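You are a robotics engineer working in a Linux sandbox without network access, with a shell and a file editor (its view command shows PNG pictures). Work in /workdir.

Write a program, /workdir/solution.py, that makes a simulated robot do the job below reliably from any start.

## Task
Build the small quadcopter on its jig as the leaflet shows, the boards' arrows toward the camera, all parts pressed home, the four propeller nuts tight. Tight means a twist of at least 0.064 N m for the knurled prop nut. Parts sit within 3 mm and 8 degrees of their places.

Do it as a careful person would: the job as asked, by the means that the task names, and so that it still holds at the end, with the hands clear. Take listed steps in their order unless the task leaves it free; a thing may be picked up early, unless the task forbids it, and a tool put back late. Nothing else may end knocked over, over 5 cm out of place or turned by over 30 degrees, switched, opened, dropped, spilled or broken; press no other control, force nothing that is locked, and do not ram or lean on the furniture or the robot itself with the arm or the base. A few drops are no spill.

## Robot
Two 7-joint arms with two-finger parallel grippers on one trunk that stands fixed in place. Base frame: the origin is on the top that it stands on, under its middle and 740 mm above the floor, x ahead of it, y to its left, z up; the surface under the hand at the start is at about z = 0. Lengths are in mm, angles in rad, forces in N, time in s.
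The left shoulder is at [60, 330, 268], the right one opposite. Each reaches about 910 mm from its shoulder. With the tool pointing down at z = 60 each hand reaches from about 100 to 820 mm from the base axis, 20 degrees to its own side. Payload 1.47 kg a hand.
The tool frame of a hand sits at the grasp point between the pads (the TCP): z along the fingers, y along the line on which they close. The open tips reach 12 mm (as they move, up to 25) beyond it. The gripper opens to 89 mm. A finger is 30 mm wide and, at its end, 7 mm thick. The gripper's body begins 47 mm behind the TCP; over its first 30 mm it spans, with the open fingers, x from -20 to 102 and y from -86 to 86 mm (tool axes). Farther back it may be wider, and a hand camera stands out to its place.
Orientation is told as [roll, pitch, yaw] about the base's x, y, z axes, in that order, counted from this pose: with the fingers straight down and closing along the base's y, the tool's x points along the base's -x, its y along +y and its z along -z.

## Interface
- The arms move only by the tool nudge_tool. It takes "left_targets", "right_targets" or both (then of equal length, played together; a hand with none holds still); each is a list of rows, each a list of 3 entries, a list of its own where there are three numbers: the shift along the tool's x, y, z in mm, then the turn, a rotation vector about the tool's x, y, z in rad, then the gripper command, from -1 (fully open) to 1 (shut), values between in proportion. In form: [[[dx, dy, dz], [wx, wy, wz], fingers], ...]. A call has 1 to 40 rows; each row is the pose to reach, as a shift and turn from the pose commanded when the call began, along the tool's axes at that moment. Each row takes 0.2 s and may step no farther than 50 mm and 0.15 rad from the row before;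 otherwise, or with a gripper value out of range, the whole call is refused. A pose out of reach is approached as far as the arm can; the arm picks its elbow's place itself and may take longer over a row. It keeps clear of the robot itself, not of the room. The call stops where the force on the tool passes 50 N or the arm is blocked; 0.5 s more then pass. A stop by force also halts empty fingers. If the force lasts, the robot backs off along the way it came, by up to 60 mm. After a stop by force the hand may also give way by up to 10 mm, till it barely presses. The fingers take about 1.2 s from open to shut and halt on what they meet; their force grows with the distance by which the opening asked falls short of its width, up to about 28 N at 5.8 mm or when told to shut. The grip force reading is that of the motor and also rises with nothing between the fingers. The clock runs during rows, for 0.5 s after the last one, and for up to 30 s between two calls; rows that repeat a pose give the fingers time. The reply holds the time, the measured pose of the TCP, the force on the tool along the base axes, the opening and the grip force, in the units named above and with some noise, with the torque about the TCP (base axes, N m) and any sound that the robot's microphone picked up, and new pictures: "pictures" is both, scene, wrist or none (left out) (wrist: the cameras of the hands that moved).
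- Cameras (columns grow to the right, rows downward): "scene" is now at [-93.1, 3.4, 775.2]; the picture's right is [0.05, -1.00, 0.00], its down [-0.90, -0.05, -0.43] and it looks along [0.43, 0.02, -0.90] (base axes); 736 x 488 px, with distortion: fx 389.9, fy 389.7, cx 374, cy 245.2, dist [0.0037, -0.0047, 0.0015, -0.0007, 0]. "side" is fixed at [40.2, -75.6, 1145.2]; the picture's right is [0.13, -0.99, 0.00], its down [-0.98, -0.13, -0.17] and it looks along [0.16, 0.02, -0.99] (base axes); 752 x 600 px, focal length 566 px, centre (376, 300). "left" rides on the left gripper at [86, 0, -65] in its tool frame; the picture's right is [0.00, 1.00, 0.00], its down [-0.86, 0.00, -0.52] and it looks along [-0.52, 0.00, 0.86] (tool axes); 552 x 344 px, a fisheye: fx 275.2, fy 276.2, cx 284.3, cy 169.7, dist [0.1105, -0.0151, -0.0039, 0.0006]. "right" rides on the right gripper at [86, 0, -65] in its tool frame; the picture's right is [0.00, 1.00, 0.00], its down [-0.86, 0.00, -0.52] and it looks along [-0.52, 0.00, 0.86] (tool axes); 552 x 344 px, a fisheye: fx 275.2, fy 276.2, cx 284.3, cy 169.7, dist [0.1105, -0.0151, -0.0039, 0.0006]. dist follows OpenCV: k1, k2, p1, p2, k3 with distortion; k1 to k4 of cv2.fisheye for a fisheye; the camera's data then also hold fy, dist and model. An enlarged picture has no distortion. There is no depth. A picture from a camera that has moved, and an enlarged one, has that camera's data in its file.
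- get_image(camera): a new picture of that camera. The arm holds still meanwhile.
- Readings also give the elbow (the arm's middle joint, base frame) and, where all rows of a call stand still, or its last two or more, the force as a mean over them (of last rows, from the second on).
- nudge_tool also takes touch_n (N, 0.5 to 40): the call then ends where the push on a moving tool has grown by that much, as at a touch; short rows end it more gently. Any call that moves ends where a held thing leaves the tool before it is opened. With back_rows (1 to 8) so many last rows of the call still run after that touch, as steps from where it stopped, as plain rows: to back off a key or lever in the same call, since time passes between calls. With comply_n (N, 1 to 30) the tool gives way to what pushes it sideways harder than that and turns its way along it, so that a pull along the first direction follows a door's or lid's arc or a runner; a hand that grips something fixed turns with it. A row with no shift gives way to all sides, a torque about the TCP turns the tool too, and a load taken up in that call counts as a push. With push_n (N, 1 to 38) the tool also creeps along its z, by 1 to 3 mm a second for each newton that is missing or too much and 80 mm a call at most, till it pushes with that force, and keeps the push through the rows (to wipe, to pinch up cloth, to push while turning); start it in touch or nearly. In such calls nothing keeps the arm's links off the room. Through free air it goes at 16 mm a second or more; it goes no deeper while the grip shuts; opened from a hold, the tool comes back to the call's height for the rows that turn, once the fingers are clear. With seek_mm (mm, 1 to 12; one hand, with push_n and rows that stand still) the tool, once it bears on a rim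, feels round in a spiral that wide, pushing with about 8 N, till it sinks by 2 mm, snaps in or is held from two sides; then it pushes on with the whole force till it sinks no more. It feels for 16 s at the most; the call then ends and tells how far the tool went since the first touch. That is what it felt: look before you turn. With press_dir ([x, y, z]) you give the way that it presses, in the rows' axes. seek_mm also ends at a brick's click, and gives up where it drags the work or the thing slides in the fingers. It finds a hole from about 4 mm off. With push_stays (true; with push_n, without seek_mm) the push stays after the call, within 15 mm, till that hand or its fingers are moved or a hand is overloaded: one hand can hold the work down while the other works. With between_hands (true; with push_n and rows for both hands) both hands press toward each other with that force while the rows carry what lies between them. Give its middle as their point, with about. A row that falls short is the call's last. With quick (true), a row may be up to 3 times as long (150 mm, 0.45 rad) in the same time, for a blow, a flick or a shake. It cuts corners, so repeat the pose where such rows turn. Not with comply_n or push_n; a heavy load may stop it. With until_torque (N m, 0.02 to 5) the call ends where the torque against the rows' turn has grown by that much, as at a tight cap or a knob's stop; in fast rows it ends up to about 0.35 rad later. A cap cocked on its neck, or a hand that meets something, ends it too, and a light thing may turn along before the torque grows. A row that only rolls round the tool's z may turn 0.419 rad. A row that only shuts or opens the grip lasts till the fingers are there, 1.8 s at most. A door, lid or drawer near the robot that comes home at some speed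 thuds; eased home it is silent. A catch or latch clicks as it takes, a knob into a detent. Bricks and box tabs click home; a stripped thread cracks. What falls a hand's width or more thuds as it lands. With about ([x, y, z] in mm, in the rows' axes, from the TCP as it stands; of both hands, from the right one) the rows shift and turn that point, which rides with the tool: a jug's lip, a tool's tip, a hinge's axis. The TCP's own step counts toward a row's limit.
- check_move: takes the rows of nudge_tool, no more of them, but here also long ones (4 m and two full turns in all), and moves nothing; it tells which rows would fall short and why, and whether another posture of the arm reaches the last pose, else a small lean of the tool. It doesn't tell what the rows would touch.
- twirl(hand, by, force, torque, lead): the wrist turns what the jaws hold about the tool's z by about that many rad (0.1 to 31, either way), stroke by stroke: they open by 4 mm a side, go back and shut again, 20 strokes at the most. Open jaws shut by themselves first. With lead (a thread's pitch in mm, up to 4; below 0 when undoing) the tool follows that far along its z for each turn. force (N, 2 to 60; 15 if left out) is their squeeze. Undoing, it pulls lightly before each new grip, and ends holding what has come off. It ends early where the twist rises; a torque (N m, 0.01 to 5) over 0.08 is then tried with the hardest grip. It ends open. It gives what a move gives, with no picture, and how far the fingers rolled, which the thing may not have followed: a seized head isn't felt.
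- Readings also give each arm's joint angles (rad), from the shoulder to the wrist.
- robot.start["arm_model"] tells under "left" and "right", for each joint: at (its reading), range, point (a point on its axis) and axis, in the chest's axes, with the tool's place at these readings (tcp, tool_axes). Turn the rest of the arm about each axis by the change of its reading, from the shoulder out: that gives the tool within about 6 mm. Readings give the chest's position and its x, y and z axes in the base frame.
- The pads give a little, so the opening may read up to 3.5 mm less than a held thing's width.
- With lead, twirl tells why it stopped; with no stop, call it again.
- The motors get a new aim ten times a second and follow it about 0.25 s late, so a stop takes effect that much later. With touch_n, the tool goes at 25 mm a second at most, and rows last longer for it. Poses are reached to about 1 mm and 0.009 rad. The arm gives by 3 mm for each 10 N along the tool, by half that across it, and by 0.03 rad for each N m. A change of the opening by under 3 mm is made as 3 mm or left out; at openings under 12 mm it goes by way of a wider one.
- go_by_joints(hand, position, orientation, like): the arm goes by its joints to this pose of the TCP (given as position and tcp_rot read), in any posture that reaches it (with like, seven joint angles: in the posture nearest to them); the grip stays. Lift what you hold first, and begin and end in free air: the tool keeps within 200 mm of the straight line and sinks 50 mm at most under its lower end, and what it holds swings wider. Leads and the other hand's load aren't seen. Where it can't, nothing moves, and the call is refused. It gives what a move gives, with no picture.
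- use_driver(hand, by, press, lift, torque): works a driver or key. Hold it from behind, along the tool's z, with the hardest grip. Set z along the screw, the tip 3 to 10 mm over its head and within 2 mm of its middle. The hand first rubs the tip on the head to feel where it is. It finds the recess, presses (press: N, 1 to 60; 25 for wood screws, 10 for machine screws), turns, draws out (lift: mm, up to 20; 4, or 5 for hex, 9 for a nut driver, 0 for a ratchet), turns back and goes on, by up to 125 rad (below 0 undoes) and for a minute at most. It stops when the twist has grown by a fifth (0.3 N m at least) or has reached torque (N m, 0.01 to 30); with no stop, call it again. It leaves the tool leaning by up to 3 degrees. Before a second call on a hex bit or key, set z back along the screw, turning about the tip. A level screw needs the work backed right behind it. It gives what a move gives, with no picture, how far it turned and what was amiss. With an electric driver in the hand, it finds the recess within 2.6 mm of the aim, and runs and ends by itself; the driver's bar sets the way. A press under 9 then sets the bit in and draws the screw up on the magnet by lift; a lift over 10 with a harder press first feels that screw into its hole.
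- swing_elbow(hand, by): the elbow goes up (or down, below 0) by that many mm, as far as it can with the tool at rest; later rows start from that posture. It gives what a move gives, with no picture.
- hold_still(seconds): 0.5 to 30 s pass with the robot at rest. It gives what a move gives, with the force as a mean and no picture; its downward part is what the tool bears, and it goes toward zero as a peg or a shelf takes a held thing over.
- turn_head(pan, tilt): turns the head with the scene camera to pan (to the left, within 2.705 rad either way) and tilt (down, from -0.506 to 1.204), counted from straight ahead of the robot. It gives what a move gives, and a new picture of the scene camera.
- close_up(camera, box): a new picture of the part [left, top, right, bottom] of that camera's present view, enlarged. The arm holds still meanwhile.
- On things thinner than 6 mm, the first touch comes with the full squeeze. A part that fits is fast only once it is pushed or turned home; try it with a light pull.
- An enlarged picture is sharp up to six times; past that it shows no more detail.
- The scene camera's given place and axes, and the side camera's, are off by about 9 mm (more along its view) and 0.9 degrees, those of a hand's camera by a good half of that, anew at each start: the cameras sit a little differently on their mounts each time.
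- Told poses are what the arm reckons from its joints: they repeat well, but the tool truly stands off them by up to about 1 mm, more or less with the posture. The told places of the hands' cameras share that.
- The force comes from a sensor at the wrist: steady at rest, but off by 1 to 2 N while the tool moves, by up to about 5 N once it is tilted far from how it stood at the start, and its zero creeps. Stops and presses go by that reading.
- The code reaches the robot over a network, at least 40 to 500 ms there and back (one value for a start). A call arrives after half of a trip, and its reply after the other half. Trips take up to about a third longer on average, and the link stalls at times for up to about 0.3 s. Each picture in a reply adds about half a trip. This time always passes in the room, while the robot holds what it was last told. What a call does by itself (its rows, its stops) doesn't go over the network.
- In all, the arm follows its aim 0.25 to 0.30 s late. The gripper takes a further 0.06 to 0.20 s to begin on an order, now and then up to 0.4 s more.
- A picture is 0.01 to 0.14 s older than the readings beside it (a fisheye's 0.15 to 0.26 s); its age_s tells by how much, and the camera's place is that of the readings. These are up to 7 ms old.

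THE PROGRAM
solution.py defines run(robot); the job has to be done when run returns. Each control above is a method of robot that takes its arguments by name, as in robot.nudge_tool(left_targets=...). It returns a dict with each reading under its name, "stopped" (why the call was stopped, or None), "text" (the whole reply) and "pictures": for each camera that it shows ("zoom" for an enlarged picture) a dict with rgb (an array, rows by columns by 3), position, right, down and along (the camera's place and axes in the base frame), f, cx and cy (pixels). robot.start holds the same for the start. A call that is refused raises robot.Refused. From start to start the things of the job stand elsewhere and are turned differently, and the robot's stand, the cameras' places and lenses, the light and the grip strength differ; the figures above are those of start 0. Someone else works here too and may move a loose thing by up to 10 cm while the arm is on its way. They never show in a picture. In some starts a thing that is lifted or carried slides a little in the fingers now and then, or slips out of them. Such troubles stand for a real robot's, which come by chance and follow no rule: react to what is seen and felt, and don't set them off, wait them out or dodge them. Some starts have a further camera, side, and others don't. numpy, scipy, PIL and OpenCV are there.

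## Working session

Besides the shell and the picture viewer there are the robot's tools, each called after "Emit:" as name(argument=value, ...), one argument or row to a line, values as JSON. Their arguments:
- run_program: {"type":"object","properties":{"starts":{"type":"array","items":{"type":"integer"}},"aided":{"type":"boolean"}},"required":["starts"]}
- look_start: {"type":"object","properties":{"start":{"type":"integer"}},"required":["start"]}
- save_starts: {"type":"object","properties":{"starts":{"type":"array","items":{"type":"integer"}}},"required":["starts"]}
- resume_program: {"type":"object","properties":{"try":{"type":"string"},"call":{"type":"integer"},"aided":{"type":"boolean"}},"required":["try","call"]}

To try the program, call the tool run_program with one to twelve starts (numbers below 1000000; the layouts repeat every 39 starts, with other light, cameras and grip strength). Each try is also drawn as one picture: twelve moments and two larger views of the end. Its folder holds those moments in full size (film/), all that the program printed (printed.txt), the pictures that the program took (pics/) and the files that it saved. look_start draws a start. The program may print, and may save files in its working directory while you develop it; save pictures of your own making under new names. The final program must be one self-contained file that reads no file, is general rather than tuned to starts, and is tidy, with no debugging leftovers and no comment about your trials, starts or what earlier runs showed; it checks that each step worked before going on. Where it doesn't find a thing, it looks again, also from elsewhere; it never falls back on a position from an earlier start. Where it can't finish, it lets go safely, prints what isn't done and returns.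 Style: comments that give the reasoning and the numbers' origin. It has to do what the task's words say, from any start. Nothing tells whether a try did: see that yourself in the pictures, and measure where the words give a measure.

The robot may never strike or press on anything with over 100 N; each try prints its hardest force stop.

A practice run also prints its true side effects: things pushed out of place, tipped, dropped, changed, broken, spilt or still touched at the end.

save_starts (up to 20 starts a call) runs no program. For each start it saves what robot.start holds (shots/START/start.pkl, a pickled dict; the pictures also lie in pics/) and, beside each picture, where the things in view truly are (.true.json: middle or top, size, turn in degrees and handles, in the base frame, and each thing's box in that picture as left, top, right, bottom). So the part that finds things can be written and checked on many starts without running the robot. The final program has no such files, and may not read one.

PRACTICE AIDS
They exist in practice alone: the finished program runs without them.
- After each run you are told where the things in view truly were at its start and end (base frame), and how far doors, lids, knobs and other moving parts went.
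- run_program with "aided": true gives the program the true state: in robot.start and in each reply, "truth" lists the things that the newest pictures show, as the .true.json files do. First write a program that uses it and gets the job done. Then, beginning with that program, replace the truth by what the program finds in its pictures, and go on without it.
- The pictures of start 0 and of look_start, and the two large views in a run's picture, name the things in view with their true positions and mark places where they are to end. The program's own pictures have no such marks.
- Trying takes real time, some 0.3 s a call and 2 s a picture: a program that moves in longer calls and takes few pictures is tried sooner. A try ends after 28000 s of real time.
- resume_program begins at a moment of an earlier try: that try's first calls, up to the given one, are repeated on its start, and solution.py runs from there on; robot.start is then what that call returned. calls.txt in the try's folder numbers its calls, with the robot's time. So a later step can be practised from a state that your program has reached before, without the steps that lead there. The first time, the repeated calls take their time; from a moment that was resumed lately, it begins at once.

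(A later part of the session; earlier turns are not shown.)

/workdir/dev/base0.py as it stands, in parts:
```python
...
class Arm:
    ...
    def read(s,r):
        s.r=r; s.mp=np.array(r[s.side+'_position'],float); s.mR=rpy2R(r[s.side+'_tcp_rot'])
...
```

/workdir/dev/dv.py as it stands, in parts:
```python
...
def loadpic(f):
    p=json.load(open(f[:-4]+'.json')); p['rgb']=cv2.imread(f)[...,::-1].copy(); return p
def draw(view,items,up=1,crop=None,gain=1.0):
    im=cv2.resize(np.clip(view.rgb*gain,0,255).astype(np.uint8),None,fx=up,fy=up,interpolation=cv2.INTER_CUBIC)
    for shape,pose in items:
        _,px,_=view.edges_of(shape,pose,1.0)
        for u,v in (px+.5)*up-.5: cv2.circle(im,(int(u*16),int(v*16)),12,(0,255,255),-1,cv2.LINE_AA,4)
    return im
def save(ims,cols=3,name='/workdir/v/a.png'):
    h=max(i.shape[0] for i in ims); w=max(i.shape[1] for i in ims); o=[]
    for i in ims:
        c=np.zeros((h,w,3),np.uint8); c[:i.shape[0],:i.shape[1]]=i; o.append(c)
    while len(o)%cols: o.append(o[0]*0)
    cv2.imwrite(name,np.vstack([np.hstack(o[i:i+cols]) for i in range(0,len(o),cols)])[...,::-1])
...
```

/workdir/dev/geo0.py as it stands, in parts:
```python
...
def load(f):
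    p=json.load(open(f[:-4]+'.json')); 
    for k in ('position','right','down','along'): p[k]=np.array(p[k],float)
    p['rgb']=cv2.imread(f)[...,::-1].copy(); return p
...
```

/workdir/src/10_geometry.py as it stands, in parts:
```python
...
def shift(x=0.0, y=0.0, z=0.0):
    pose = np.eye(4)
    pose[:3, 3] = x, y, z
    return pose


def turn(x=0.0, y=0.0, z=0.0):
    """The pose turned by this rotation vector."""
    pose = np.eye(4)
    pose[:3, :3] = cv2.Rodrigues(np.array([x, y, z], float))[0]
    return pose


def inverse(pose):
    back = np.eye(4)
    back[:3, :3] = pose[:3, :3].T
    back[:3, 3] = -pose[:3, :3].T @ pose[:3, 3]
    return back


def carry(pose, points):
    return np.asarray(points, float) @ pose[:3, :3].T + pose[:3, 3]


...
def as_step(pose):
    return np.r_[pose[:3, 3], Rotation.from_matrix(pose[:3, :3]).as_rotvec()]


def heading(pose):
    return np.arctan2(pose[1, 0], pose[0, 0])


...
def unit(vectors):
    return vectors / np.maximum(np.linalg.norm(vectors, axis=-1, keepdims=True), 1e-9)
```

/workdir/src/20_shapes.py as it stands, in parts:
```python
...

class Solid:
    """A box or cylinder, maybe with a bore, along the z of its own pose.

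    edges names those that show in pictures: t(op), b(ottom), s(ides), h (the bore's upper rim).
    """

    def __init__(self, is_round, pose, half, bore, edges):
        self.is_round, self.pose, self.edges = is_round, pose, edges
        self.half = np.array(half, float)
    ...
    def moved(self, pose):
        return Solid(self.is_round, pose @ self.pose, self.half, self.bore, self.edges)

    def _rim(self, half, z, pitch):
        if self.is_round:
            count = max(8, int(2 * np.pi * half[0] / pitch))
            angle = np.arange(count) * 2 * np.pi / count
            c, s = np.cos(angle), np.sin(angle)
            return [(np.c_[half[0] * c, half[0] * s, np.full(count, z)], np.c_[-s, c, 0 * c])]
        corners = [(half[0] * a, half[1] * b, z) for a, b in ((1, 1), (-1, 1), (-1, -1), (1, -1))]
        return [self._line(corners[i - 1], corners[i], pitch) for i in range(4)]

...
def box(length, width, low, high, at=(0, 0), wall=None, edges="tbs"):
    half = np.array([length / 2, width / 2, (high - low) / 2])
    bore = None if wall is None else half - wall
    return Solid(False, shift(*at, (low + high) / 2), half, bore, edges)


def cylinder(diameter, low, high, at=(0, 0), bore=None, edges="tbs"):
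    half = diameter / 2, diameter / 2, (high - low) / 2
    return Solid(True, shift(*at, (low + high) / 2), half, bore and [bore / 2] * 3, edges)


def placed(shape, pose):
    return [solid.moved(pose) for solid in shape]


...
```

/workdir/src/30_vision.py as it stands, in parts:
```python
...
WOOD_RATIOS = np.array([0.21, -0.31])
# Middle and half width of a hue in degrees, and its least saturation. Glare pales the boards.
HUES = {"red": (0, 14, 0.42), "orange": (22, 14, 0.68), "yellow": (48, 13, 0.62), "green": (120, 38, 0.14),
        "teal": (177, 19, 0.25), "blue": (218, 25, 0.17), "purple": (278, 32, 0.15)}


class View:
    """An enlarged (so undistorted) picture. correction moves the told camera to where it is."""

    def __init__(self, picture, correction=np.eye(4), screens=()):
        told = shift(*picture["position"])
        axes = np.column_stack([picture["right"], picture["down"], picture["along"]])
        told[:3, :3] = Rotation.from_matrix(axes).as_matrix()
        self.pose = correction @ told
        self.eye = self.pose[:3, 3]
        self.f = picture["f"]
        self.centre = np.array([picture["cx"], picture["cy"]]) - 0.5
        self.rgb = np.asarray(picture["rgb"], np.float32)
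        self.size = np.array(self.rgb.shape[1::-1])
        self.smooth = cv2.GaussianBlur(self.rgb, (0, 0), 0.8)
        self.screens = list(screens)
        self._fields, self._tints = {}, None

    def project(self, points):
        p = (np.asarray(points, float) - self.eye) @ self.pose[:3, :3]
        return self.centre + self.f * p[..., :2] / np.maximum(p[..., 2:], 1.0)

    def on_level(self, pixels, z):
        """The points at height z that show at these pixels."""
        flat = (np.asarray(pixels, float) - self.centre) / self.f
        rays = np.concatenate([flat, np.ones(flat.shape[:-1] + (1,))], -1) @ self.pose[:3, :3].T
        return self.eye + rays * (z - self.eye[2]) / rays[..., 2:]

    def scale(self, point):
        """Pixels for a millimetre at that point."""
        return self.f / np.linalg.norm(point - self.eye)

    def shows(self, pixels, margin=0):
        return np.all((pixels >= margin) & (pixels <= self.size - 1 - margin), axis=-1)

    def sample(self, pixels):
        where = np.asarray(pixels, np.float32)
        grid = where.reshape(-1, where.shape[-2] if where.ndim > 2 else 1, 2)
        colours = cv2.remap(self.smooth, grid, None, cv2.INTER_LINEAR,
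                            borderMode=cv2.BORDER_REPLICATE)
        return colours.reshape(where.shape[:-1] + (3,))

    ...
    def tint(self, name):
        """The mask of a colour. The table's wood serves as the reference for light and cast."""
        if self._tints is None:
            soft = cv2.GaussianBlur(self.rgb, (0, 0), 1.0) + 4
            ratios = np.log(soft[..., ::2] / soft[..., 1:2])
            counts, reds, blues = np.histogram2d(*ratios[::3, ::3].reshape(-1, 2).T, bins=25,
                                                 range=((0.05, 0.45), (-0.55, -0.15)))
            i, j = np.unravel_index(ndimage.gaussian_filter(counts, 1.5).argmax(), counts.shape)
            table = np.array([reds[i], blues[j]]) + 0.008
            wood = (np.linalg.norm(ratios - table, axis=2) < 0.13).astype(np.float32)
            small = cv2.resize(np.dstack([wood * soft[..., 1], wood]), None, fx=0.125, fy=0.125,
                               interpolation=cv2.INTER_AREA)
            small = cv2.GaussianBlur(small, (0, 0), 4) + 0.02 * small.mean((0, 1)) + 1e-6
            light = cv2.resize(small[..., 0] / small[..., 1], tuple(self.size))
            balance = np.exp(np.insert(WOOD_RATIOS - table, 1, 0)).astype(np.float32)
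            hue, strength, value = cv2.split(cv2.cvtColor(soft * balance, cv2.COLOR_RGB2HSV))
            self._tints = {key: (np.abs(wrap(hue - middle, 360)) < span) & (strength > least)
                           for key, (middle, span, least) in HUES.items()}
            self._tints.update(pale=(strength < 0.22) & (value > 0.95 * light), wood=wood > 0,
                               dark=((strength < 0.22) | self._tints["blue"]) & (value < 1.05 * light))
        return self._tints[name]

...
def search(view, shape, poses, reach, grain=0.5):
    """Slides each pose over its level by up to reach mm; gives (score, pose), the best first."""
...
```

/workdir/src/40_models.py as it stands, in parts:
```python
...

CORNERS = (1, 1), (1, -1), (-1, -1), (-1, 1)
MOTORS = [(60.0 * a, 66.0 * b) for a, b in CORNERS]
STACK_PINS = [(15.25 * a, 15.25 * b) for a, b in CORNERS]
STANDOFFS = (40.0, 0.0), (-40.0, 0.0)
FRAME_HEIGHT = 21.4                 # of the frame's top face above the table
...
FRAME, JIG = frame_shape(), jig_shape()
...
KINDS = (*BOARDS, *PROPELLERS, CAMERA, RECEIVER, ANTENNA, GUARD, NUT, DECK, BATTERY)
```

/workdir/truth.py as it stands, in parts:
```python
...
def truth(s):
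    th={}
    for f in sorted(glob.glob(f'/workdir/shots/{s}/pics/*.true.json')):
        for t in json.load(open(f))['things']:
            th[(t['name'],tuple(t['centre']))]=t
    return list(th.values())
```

```bash
cd /workdir; python3 - <<'EOF'
s=open('src/30_vision.py').read()
a=s.index("            counts, reds, blues"); b=s.index("            wood = (np.linalg")
s=s[:a]+'''            counts, *bins = np.histogram2d(*(ratios[::2, ::2] - WOOD_RATIOS).reshape(-1, 2).T,
                                           bins=31, range=[(-0.2, 0.2)] * 2)
            casts = np.stack(np.meshgrid(*[(b[1:] + b[:-1]) / 2 for b in bins], indexing="ij"), -1)
            counts = ndimage.gaussian_filter(counts, 1.5) * np.exp(-50 * (casts ** 2).sum(2))
            table = WOOD_RATIOS + casts.reshape(-1, 2)[counts.argmax()]
'''+s[b:]
s=s.replace('"green": (120, 38, 0.14)','"green": (120, 38, 0.1)').replace('(218, 25, 0.17)','(218, 25, 0.12)').replace('(278, 32, 0.15)','(278, 32, 0.1)')
open('src/30_vision.py','w').write(s)
EOF
cat > src/45_finding.py <<'EOF'
# ---------------------------------------------------------------------------------------------
# Finding things: colour tells where to look, the edges tell whether it is there.
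# ---------------------------------------------------------------------------------------------

def blobs(view, tint, size, level, most=14):
    """Where patches of a colour, about size mm across, lie at that height; the clearest first."""
    sigma = size / 3 * view.scale(view.on_level(view.size / 2, level))
    shrink = max(1, int(sigma / 2))
    mask = cv2.blur(view.tint(tint).astype(np.float32), (shrink, shrink))[::shrink, ::shrink]
    inner, outer = (cv2.GaussianBlur(mask, (0, 0), k * sigma / shrink) for k in (1, 2))
    standing_out = inner - outer
    peaks = np.argwhere((standing_out == ndimage.maximum_filter(standing_out, 7)) & (standing_out > 0.03))
    peaks = peaks[np.argsort(-standing_out[tuple(peaks.T)])][:most]
    return view.on_level(shrink * peaks[:, ::-1], level)


def colour_share(view, kind, pose):
    """On how many of its spots a part at this pose shows its colour."""
    pixels = view.project(carry(pose, kind.spots))
    u, v = np.rint(pixels[view.shows(pixels)]).astype(int).T
    return view.tint(kind.tint)[v, u].sum() / len(pixels)


def headings(kind, step):
    """Turns that move a part's rim by step mm, over one period."""
    count = max(1, int(kind.period * kind.radius / step))
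    return np.arange(count) * kind.period / count


def match(view, kind, poses, reach, grain):
    """The best of these poses, slid by up to reach mm, with its merit from edges and colour."""
    found = [(score * (0.25 + 0.75 * min(1.0, 1.3 * colour_share(view, kind, pose))), pose)
             for score, pose in search(view, kind.shape, poses, reach, grain)]
    return max(found, key=lambda entry: entry[0], default=(0.0, poses[0]))


def sightings(view, kind, wanted):
    """(merit, pose) of what may be parts of a kind, at the places that wanted lets pass."""
    spots = carry(kind.rest, kind.spots)
    middle, size = spots.mean(0), np.sort(np.ptp(spots[:, :2], axis=0)).mean() + 6
    grain = max(0.7, 1.0 / view.scale(view.on_level(view.size / 2, 0)))
    found = []
    for place in filter(wanted, blobs(view, kind.tint, size, middle[2])):
        poses = [shift(*place) @ turn(z=angle) @ shift(*-middle) @ kind.rest
                 for angle in headings(kind, 4.0)]
        found.append(match(view, kind, poses, 3 + 0.3 * size, grain))
    return found


def find_frame(views):
    """(merit, pose) of the frame. Two of its red motor caps, side by side, propose a pose."""
    best = 0.0, None
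    for view in views:
        caps = blobs(view, "red", 22, FRAME_HEIGHT + 16)
        for first, second in itertools.permutations(caps, 2):
            for i in range(4):
                a, b = np.array(MOTORS[i - 1]), np.array(MOTORS[i])
                if abs(np.linalg.norm(second - first) - np.linalg.norm(b - a)) > 6:
                    continue
                angle = np.arctan2(*(second - first)[1::-1]) - np.arctan2(*(b - a)[::-1])
                pose = shift(*(first + second) / 2) @ turn(z=angle) @ shift(*-(a + b) / 2, -16)
                pixels = view.project(carry(pose, np.c_[MOTORS, np.full(4, 16)]))
                u, v = np.rint(pixels[view.shows(pixels)]).astype(int).T
                if view.tint("red")[v, u].sum() >= 3:
                    best = max([best] + search(view, FRAME, [pose], 5, 1.0), key=lambda entry: entry[0])
    return best
EOF
cat > dev/surv.py <<'EOF'
exec(open('/workdir/dev/dv.py').read())
sys.path.insert(0,'.'); from truth import truth
import time
NAME={'camera':'camera','receiver':'receiver','antenna':'antenna','guard':'propeller guard','nut':'knurled prop nut','deck':'battery deck','battery':'small battery'}
for s in map(int,sys.argv[1:]):
    V=[View(loadpic(f)) for f in sorted(glob.glob(f'runs/007_start{s}/pics/*zoom.png'))]; T=truth(s); t0=time.time()
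    out=[]
    for k in KINDS:
        S=sorted([x for v in V for x in sightings(v,k,lambda p:-50<p[0]<660 and abs(p[1])<700)],key=lambda x:-x[0]); K=[]
        for m,p in S:
            c=carry(p,k.middle)
            if all(np.linalg.norm(c-x[1])>12 for x in K): K.append((m,c))
        tt=[np.array(t['centre']) for t in T if t['name']==NAME.get(k.name,k.name)]
        out.append(k.name[:4]+' '+' '.join(f"{m*100:.0f}{'*' if any(np.linalg.norm((c-x)[:2])<24 for x in tt) else ''}" for m,c in K[:k.count+1]))
    print(s,' | '.join(out),round(time.time()-t0))
EOF
(python3 dev/surv.py 0 1 2 3 4 5 > v/o1 & python3 dev/surv.py 6 7 8 9 10 11 > v/o2; wait); cat v/o1 v/o2
```

```text
0 spee 52* 20 | flig 69* 8 | vide 74* | oran 82* 76* 40 | teal 76* 73* 0 | came 74* 55 | rece 64* 58 | ante 45* 45 | guar 78 74 68* 65* 23 | nut 81 80 79* 76* 41 | deck 83* 18 | batt 79* 50 7
1 spee 56* 11 | flig 65* 26 | vide 54* 5 | oran 72* 65* 32 | teal 72* 64* | came 77* 53 | rece 93* 62 | ante 60* 52 | guar 80 66 21 18 18 | nut 84 83* 75* 74 65 | deck 81* 16 | batt 80* 60 5
2 spee 75* 19 | flig 54* 16 | vide 66* 9 | oran 76* 71* 43 | teal 67* 67* | came 81* 60 | rece 84* 76 | ante 58* 35 | guar 77 73* 67 31* 19 | nut 90 89* 88* 72 43 | deck 72* 23 | batt 80* 46 6
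3 spee 52* 23 | flig 53* 18 | vide 51* | oran 78* 68* 32 | teal 77* 71* 16 | came 57* 54 | rece 70* 63 | ante 68 53 | guar 82 81 81* 67* 24 | nut 88* 86 86 84* 41 | deck 82* 15 | batt 80* 75 6
4 spee 64* 18 | flig 60* 22 | vide 58* | oran 74* 74* 31 | teal 74* 69* 16 | came 82* 76 | rece 75* 65 | ante 84 60* | guar 82 80 77* 75* 25 | nut 84* 83 81* 74 36 | deck 83* 14 | batt 75* 66 6
5 spee 42* 17 | flig 59* 24 | vide 66* 6 | oran 77* 71* 33 | teal 0* 0 0 | came 79 64* | rece 79* 75 | ante 40 40* | guar 72 69 24 17 16 | nut 90* 88 88* 77 47 | deck 79* 27 | batt 73* 48 6
6 spee 51* 11 | flig 63* 26 | vide 74* 10 | oran 73* 66* 34 | teal 73* 70* | came 73* 57 | rece 81* 67 | ante 55* 40 | guar 76 35* 23 19 18 | nut 91 86* 84 83* 47 | deck 76* 21 | batt 72* 58 8
7 spee 64* 11 | flig 55* 23 | vide 56* 5 | oran 80* 73* 27 | teal 83* 75* | came 79* 52 | rece 74* 63 | ante 64* 61 | guar 80 73 59* 18 15 | nut 85* 83* 83 81 37 | deck 64* 14 | batt 82* 64 6
8 spee 73* 13 | flig 47* 28 | vide 54* | oran 76* 72* 30 | teal 77* 73* 0 | came 64* 60 | rece 76* 70 | ante 49* 43 | guar 83 76 21* 20 17 | nut 79* 77 77* 76 48 | deck 78* 16 | batt 77* 58 5
9 spee 49 12 | flig 62 25 | vide 72 5 | oran 85 77 37 | teal 80 79 0 | came 71* 71 | rece 71* 64 | ante 55* 45 | guar 84 84 21 17 16 | nut 78 77 77 74* 40 | deck 79* 13 | batt 78* 50 6
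10 spee 51* 17 | flig 60* 23 | vide 68* | oran 79* 78* 36 | teal 77* 75* | came 65* 51 | rece 74* 54 | ante 78 51* | guar 89* 19 18 17 17 | nut 91* 88 84 78* 37 | deck 72* 14 | batt 74* 45 6
11 spee 51* 14 | flig 67* 25 | vide 83* | oran 83* 73* 33 | teal 79* 77* | came 55* 49 | rece 73* 58 | ante 64* 42 | guar 80 20 19 17 17 | nut 84* 78 78 77* 41 | deck 84* 17 | batt 84* 49 5
```

```bash
cd /workdir; cat > dev/frames.py <<'EOF'
exec(open('/workdir/dev/dv.py').read())
sys.path.insert(0,'.'); from truth import truth
import time
FR={}; im=np.zeros((700,1300,3),np.uint8)
def px(p): return int(650+p[1]),int(300+p[0])
for s in range(39):
    p=loadpic(f'shots/{s}/pics/000_scene.png'); p['rgb']=cv2.resize(p['rgb'],None,fx=2,fy=2,interpolation=cv2.INTER_CUBIC); p['f']*=2;p['cx']*=2;p['cy']*=2
    t=time.time(); m,F=find_frame([View(p)])
    if F is None: print(s,None); continue
    FR[s]=F; print(s,round(m,2),F[:2,3].round(),round(heading(F)*57.3),end='; ')
    if m<.3: continue
    for t in truth(s):
        c=carry(inverse(F),t['centre']); n=t['name']
        cv2.circle(im,px(c),3,(255,255,0) if 'guard' in n else (255,128,0) if 'peller' in n else (0,128,255) if 'batt' in n else (255,255,255),-1)
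    for b in ((60,330),(60,-330),(0,0)): cv2.circle(im,px(carry(inverse(F),[*b,0])),60 if b[0] else 25,(90,0,90),1)
for a in range(-600,601,100): im[::3,650+a]=(0,128,0); cv2.putText(im,str(a),(650+a,690),0,.4,(0,255,0))
for a in range(-300,400,100): im[300+a,::3]=(0,128,0); cv2.putText(im,str(a),(0,310+a),0,.4,(0,255,0))
save([im],1); pickle.dump(FR,open('dev/frames.pkl','wb'))
EOF
python3 dev/frames.py
```

```text
0 0.4 [338.  21.] 166; 1 0.35 [382. 262.] 168; 2 0.34 [359.   2.] 167; 3 0.43 [341.  25.] 168; 4 0.45 [355.  10.] 167; 5 0.36 [374. 255.] 166; 6 0.36 [407. 264.] 166; 7 0.43 [402. 267.] 167; 8 0.37 [377. 258.] 168; 9 0.42 [384. 280.] 168; 10 0.43 [390. 261.] 169; 11 0.41 [396. 250.] 167; 12 0.42 [305. -39.] 167; 13 0.39 [413. 270.] 169; 14 0.43 [398. 267.] 167; 15 0.33 [374. 264.] 167; 16 0.43 [402. 280.] 168; 17 0.44 [382. 260.] 166; 18 0.37 [331.  18.] 168; 19 0.4 [357.  25.] 168; 20 0.42 [383. 264.] 168; 21 0.48 [358.  60.] 167; 22 0.47 [356.  52.] 166; 23 0.4 [327.   8.] 167; 24 0.43 [395. 272.] 168; 25 0.37 [383. 283.] 167; 26 0.5 [331. 105.] 168; 27 0.43 [382. 273.] 167; 28 0.48 [330.  12.] 168; 29 0.4 [349. 113.] 166; 30 0.46 [341.  69.] 168; 31 0.42 [380. 264.] 167; 32 0.28 [416. 269.] -13; 33 0.42 [339. 112.] 167; 34 0.34 [371. 254.] 167; 35 0.35 [417. 289.] 167; 36 0.36 [422. 272.] 167; 37 0.42 [385. 257.] 167; 38 0.38 [375. 253.] 166; 
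```

View /workdir/v/a.png

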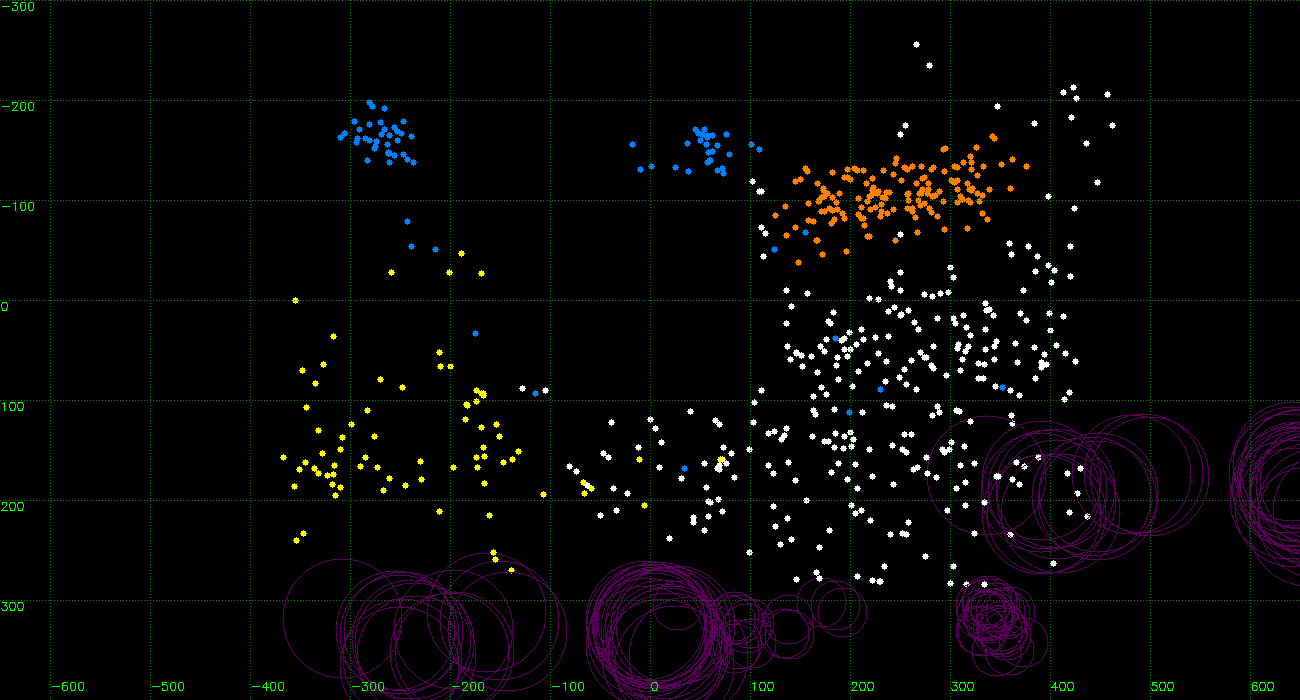

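```bash
cd /workdir; python3 - <<'EOF'
exec(open('/workdir/dev/dv.py').read())
a=loadpic('runs/003_start0/pics/004_scene.png'); b=loadpic('shots/0/pics/000_side.png')
print({k:v for k,v in a.items() if k!='rgb'})
def grid(im):
    im=np.clip(im*1.3,0,255).astype(np.uint8)
    for x in range(0,im.shape[1],50): im[::3,x]=(0,255,255); cv2.putText(im,str(x),(x,10),0,.33,(255,255,0))
    for y in range(0,im.shape[0],50): im[y,::3]=(0,255,255); cv2.putText(im,str(y),(0,y),0,.33,(255,255,0))
    return cv2.resize(im,None,fx=1.3,fy=1.3)
save([grid(a['rgb']),grid(b['rgb'])],2)
EOF
```

```text
{'position': [-93.1, 3.5, 775.2], 'right': [0.052, -0.9986, 0.0], 'down': [-0.9001, -0.0469, -0.4331], 'along': [0.4326, 0.0225, -0.9013], 'f': 389.9, 'cx': 374.0, 'cy': 245.2, 'fy': 389.7, 'dist': [0.0037, -0.0047, 0.0015, -0.0007, 0], 'model': 'radial', 'age_s': 0.099}
```

View /workdir/v/a.png

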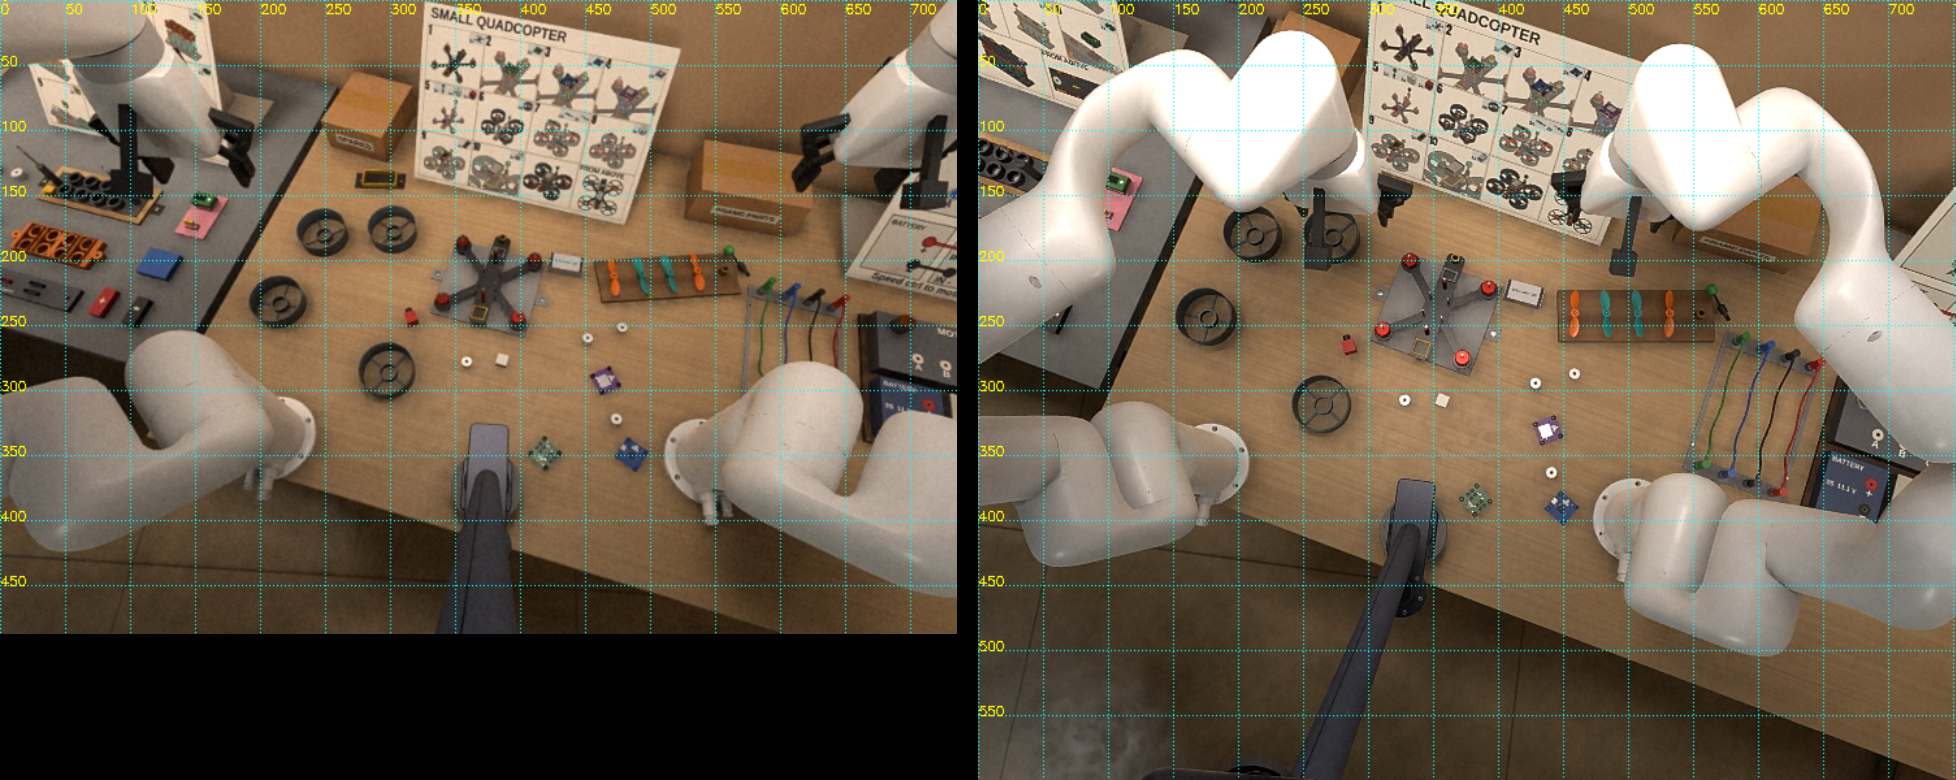

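```bash
cd /workdir; python3 - <<'EOF'
exec(open('/workdir/dev/dv.py').read())
v=View(loadpic('runs/003_start0/pics/005_zoom.png')); FR=pickle.load(open('dev/frames.pkl','rb')); B=inverse(FR[0])
bl,br=v.on_level([[122,368],[557,466]],0); print(carry(B,[bl,br]),np.linalg.norm(bl-br))
for z in (200,250,280,300,320):
    t=v.on_level([[143,3],[675,101]],z); print(z,carry(B,t),np.linalg.norm(t[0]-t[1]))
v=View(loadpic('runs/003_start0/pics/004_scene.png'))
for name,bot,top in (('parts',[[526,168],[610,181]],[[532,145],[623,160]]),('spares',[[255,112],[298,123]],[[246,91],[293,103]])):
    b=v.on_level(bot,0); print(name,carry(B,b))
    for z in (60,80,100): print(z,carry(B,v.on_level(top,z)).ravel())
ims=[]
for s in (1,2,3,5,7,9,12,22,26):
    v=View(loadpic(f'shots/{s}/pics/000_scene.png')); g=np.stack(np.meshgrid(np.arange(-400,500,1.5),np.arange(-360,-60,1.5)),-1)
    im=np.clip(v.sample(v.project(carry(FR[s],np.stack([g[...,1],g[...,0],0*g[...,0]-21.4],-1))))*1.3,0,255).astype(np.uint8)
    for a in (-300,-250,-200,-150): im[int((a+360)/1.5),::4]=(0,255,255)
    for a in range(-300,500,100): im[::4,int((a+400)/1.5)]=(0,255,255)
    ims.append(im)
save(ims,3)
EOF
```

```text
[[-198.29 -210.33  -21.4 ]
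 [-203.05  203.92  -21.4 ]] 414.2817871560359
200 [[-428.9  -247.82  178.6 ]
 [-432.3   212.17  178.6 ]] 459.99920572753
250 [[-355.55 -216.07  228.6 ]
 [-358.66  203.93  228.6 ]] 420.01318297652784
280 [[-311.54 -197.02  258.6 ]
 [-314.47  198.99  258.6 ]] 396.0215693259264
300 [[-282.21 -184.32  278.6 ]
 [-285.01  195.7   278.6 ]] 380.02716022552545
320 [[-252.87 -171.61  298.6 ]
 [-255.56  192.41  298.6 ]] 364.0327511251246
parts [[-246.63  309.    -21.4 ]
 [-265.34  506.44  -21.4 ]]
60 [-265.22  299.58   38.6  -280.46  502.82   38.6 ]
80 [-246.21  294.48   58.6  -261.02  492.04   58.6 ]
100 [-227.19  289.39   78.6  -241.58  481.27   78.6 ]
spares [[-225.84 -398.25  -21.4 ]
 [-222.65 -275.72  -21.4 ]]
60 [-234.28 -408.69   38.6  -229.99 -280.57   38.6 ]
80 [-216.12 -393.97   58.6  -211.96 -269.44   58.6 ]
100 [-197.97 -379.26   78.6  -193.92 -258.31   78.6 ]
```

View /workdir/v/a.png

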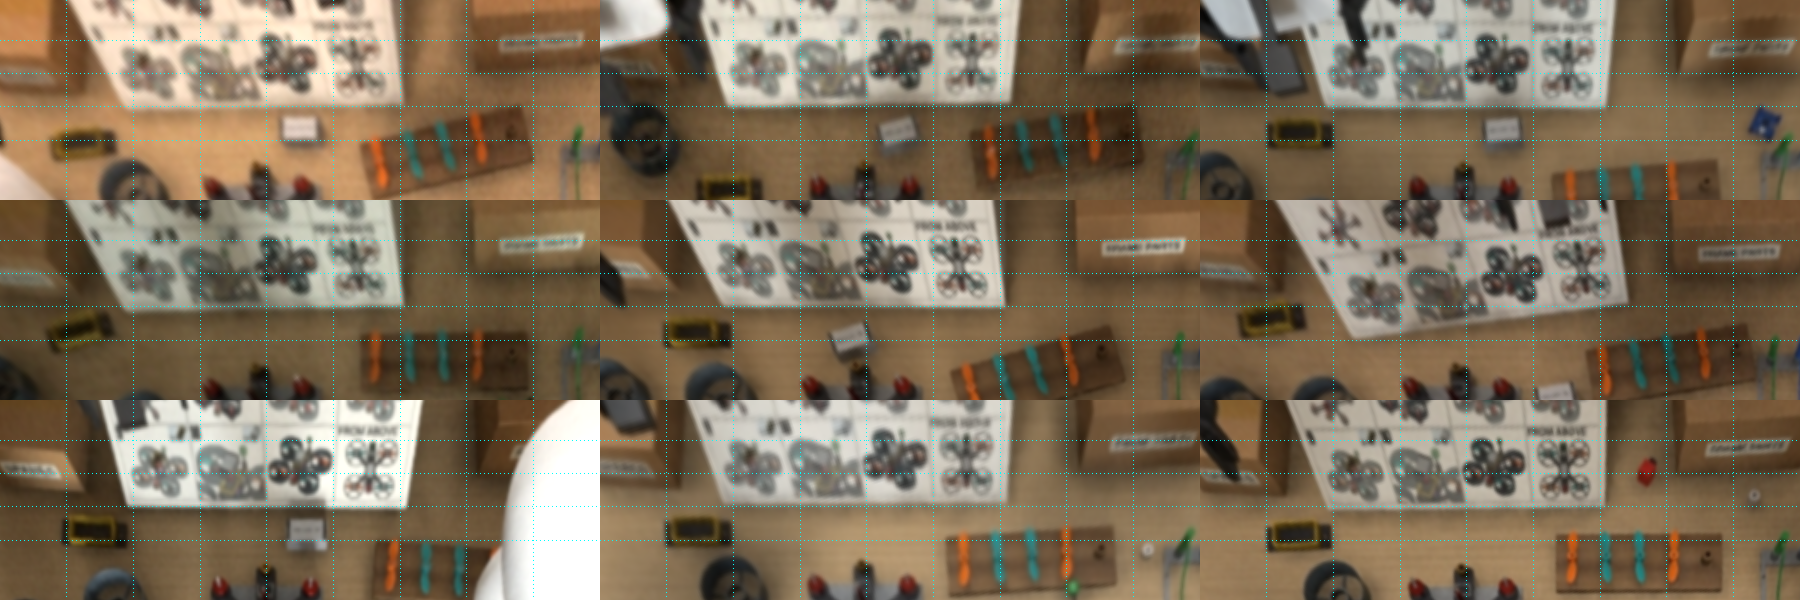

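```bash
cd /workdir
python3 - <<'EOF'
s=open('/workdir/src/30_vision.py').read()
a=s.index("            soft = cv2.GaussianBlur(self.rgb, (0, 0), 1.0) + 4"); b=s.index("            wood = (np.linalg")
s=s[:a]+'''            soft, ratios, table = wood_colour(self.rgb, self.wood, 0.06)
'''+s[b:]
s=s.replace('''class View:
    """An enlarged (so undistorted) picture. correction moves the told camera to where it is."""

    def __init__(self, picture, correction=np.eye(4), screens=()):
''','''def wood_colour(rgb, guess=WOOD_RATIOS, spread=0.12):
    """The softened picture, its colour ratios, and the commonest of them near the guess."""
    soft = cv2.GaussianBlur(np.asarray(rgb, np.float32), (0, 0), 1.0) + 4
    ratios = np.log(soft[..., ::2] / soft[..., 1:2])
    counts, *bins = np.histogram2d(*(ratios[::2, ::2] - guess).reshape(-1, 2).T,
                                   bins=31, range=[(-0.2, 0.2)] * 2)
    casts = np.stack(np.meshgrid(*[(b[1:] + b[:-1]) / 2 for b in bins], indexing="ij"), -1)
    counts = (ndimage.gaussian_filter(counts, 1.5) + 1) * np.exp(-(casts ** 2).sum(2) / 2 / spread ** 2)
    return soft, ratios, guess + casts.reshape(-1, 2)[counts.argmax()]


class View:
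    """An enlarged (so undistorted) picture.

    correction moves the told camera to where it is, screens are solids that block the sight,
    and wood is the table's colour as this camera usually shows it.
    """

    def __init__(self, picture, correction=np.eye(4), screens=(), wood=WOOD_RATIOS):
''')
s=s.replace("        self.screens = list(screens)\n","        self.screens, self.wood = list(screens), wood\n")
s=s.replace('"teal": (177, 19, 0.25)','"teal": (173, 24, 0.25)')
s=s.replace('''            self._tints.update(pale=(strength < 0.22) & (value > 0.95 * light), wood=wood > 0,
''','''            self._tints.update(pale=(strength < 0.22) & (value > 0.95 * light), wood=wood > 0,
                               black=value < 0.8 * light,
''')
s=s.replace('''    def sample(self''','''    def lookup(self, mask, points):
        """A mask's values at these points; False outside the picture."""
        pixels = self.project(points)
        u, v = np.moveaxis(np.clip(np.rint(pixels), 0, self.size - 1).astype(int), -1, 0)
        return mask[v, u] & self.shows(pixels)

    def covered(self, solids, margin=0.0):
        """The mask of what these solids cover, each taken as convex and widened by margin mm."""
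        mask = np.zeros(self.size[::-1], np.uint8)
        for solid in solids:
            corners = solid.corners(margin)
            if np.all((corners - self.eye) @ self.pose[:3, 2] > 5):
                hull = cv2.convexHull(np.clip(self.project(corners), -9000, 9000).astype(np.int32))
                cv2.fillConvexPoly(mask, hull, 1)
        return mask > 0

    def sample(self''')
open('/workdir/src/30_vision.py','w').write(s)
s=open('/workdir/src/20_shapes.py').read()
s=s.replace('''    def _rim(self''','''    def corners(self, margin=0.0):
        """The corners of its hull; a cylinder counts as a twelve-sided prism."""
        angle = np.arange(12) * np.pi / 6
        base = np.c_[np.cos(angle), np.sin(angle)] if self.is_round else np.array(CORNERS)
        return carry(self.pose, np.vstack([np.insert(base, 2, z, 1) for z in (-1, 1)])
                     * (self.half + margin))

    def _rim(self''')
s=s.replace('''class Solid:''','''CORNERS = (1, 1), (1, -1), (-1, -1), (-1, 1)


class Solid:''',1)
s=s.replace('''def placed(''','''def rod(start, end, diameter):
    """A cylinder between two points, reaching a radius beyond each."""
    along = np.subtract(end, start, dtype=float)
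    tip = unit(np.cross([0, 0, 1], along + 1e-6)) * np.arccos(unit(along)[2])
    solid = cylinder(diameter, -diameter / 2, np.linalg.norm(along) + diameter / 2)
    return solid.moved(shift(*start) @ turn(*tip))


def placed(''')
open('/workdir/src/20_shapes.py','w').write(s)
s=open('/workdir/src/40_models.py').read()
s=s.replace("CORNERS = (1, 1), (1, -1), (-1, -1), (-1, 1)\n","")
open('/workdir/src/40_models.py','w').write(s)
EOF
cat > dev/leaf.py <<'EOF'
exec(open('/workdir/dev/dv.py').read())
import time
LEAFLET=[box(414,295,-3,0,(0,147.5),edges='t').moved(turn(z=np.pi/2)@turn(x=np.radians(60)))]
ims=[]
for s in range(12):
    V=[View(loadpic(f)) for f in sorted(glob.glob(f'runs/007_start{s}/pics/*zoom.png'))]
    t=time.time(); m,F=find_frame(V); t=time.time()-t
    p=loadpic(sorted(glob.glob(f'runs/007_start{s}/pics/*scene.png'))[-1]); v=View(p)
    t1=time.time(); S=search(v,LEAFLET,[F@shift(-200,0,-21.4)@turn(z=a) for a in np.radians(np.arange(-20,20.1,1))],90,grain=2.0)
    print(s,round(m,2),F[:2,3],round(heading(F)*57.3,1),round(t,1),'leaf',round(S[0][0],2),round(S[5][0],2),as_step(inverse(F)@S[0][1])*[1,1,1,57,57,57],round(time.time()-t1,1))
    ims.append(draw(v,[(LEAFLET,S[0][1])])[:250,100:600])
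save(ims,4)
EOF
python3 dev/leaf.py
```

```text
Traceback (most recent call last):
  File "/workdir/dev/leaf.py", line 9, in <module>
    t1=time.time(); S=search(v,LEAFLET,[F@shift(-200,0,-21.4)@turn(z=a) for a in np.radians(np.arange(-20,20.1,1))],90,grain=2.0)
                                        ~^~~~~~~~~~~~~~~~~~~~
ValueError: matmul: Input operand 0 does not have enough dimensions (has 0, gufunc core with signature (n?,k),(k,m?)->(n?,m?) requires 1)
```

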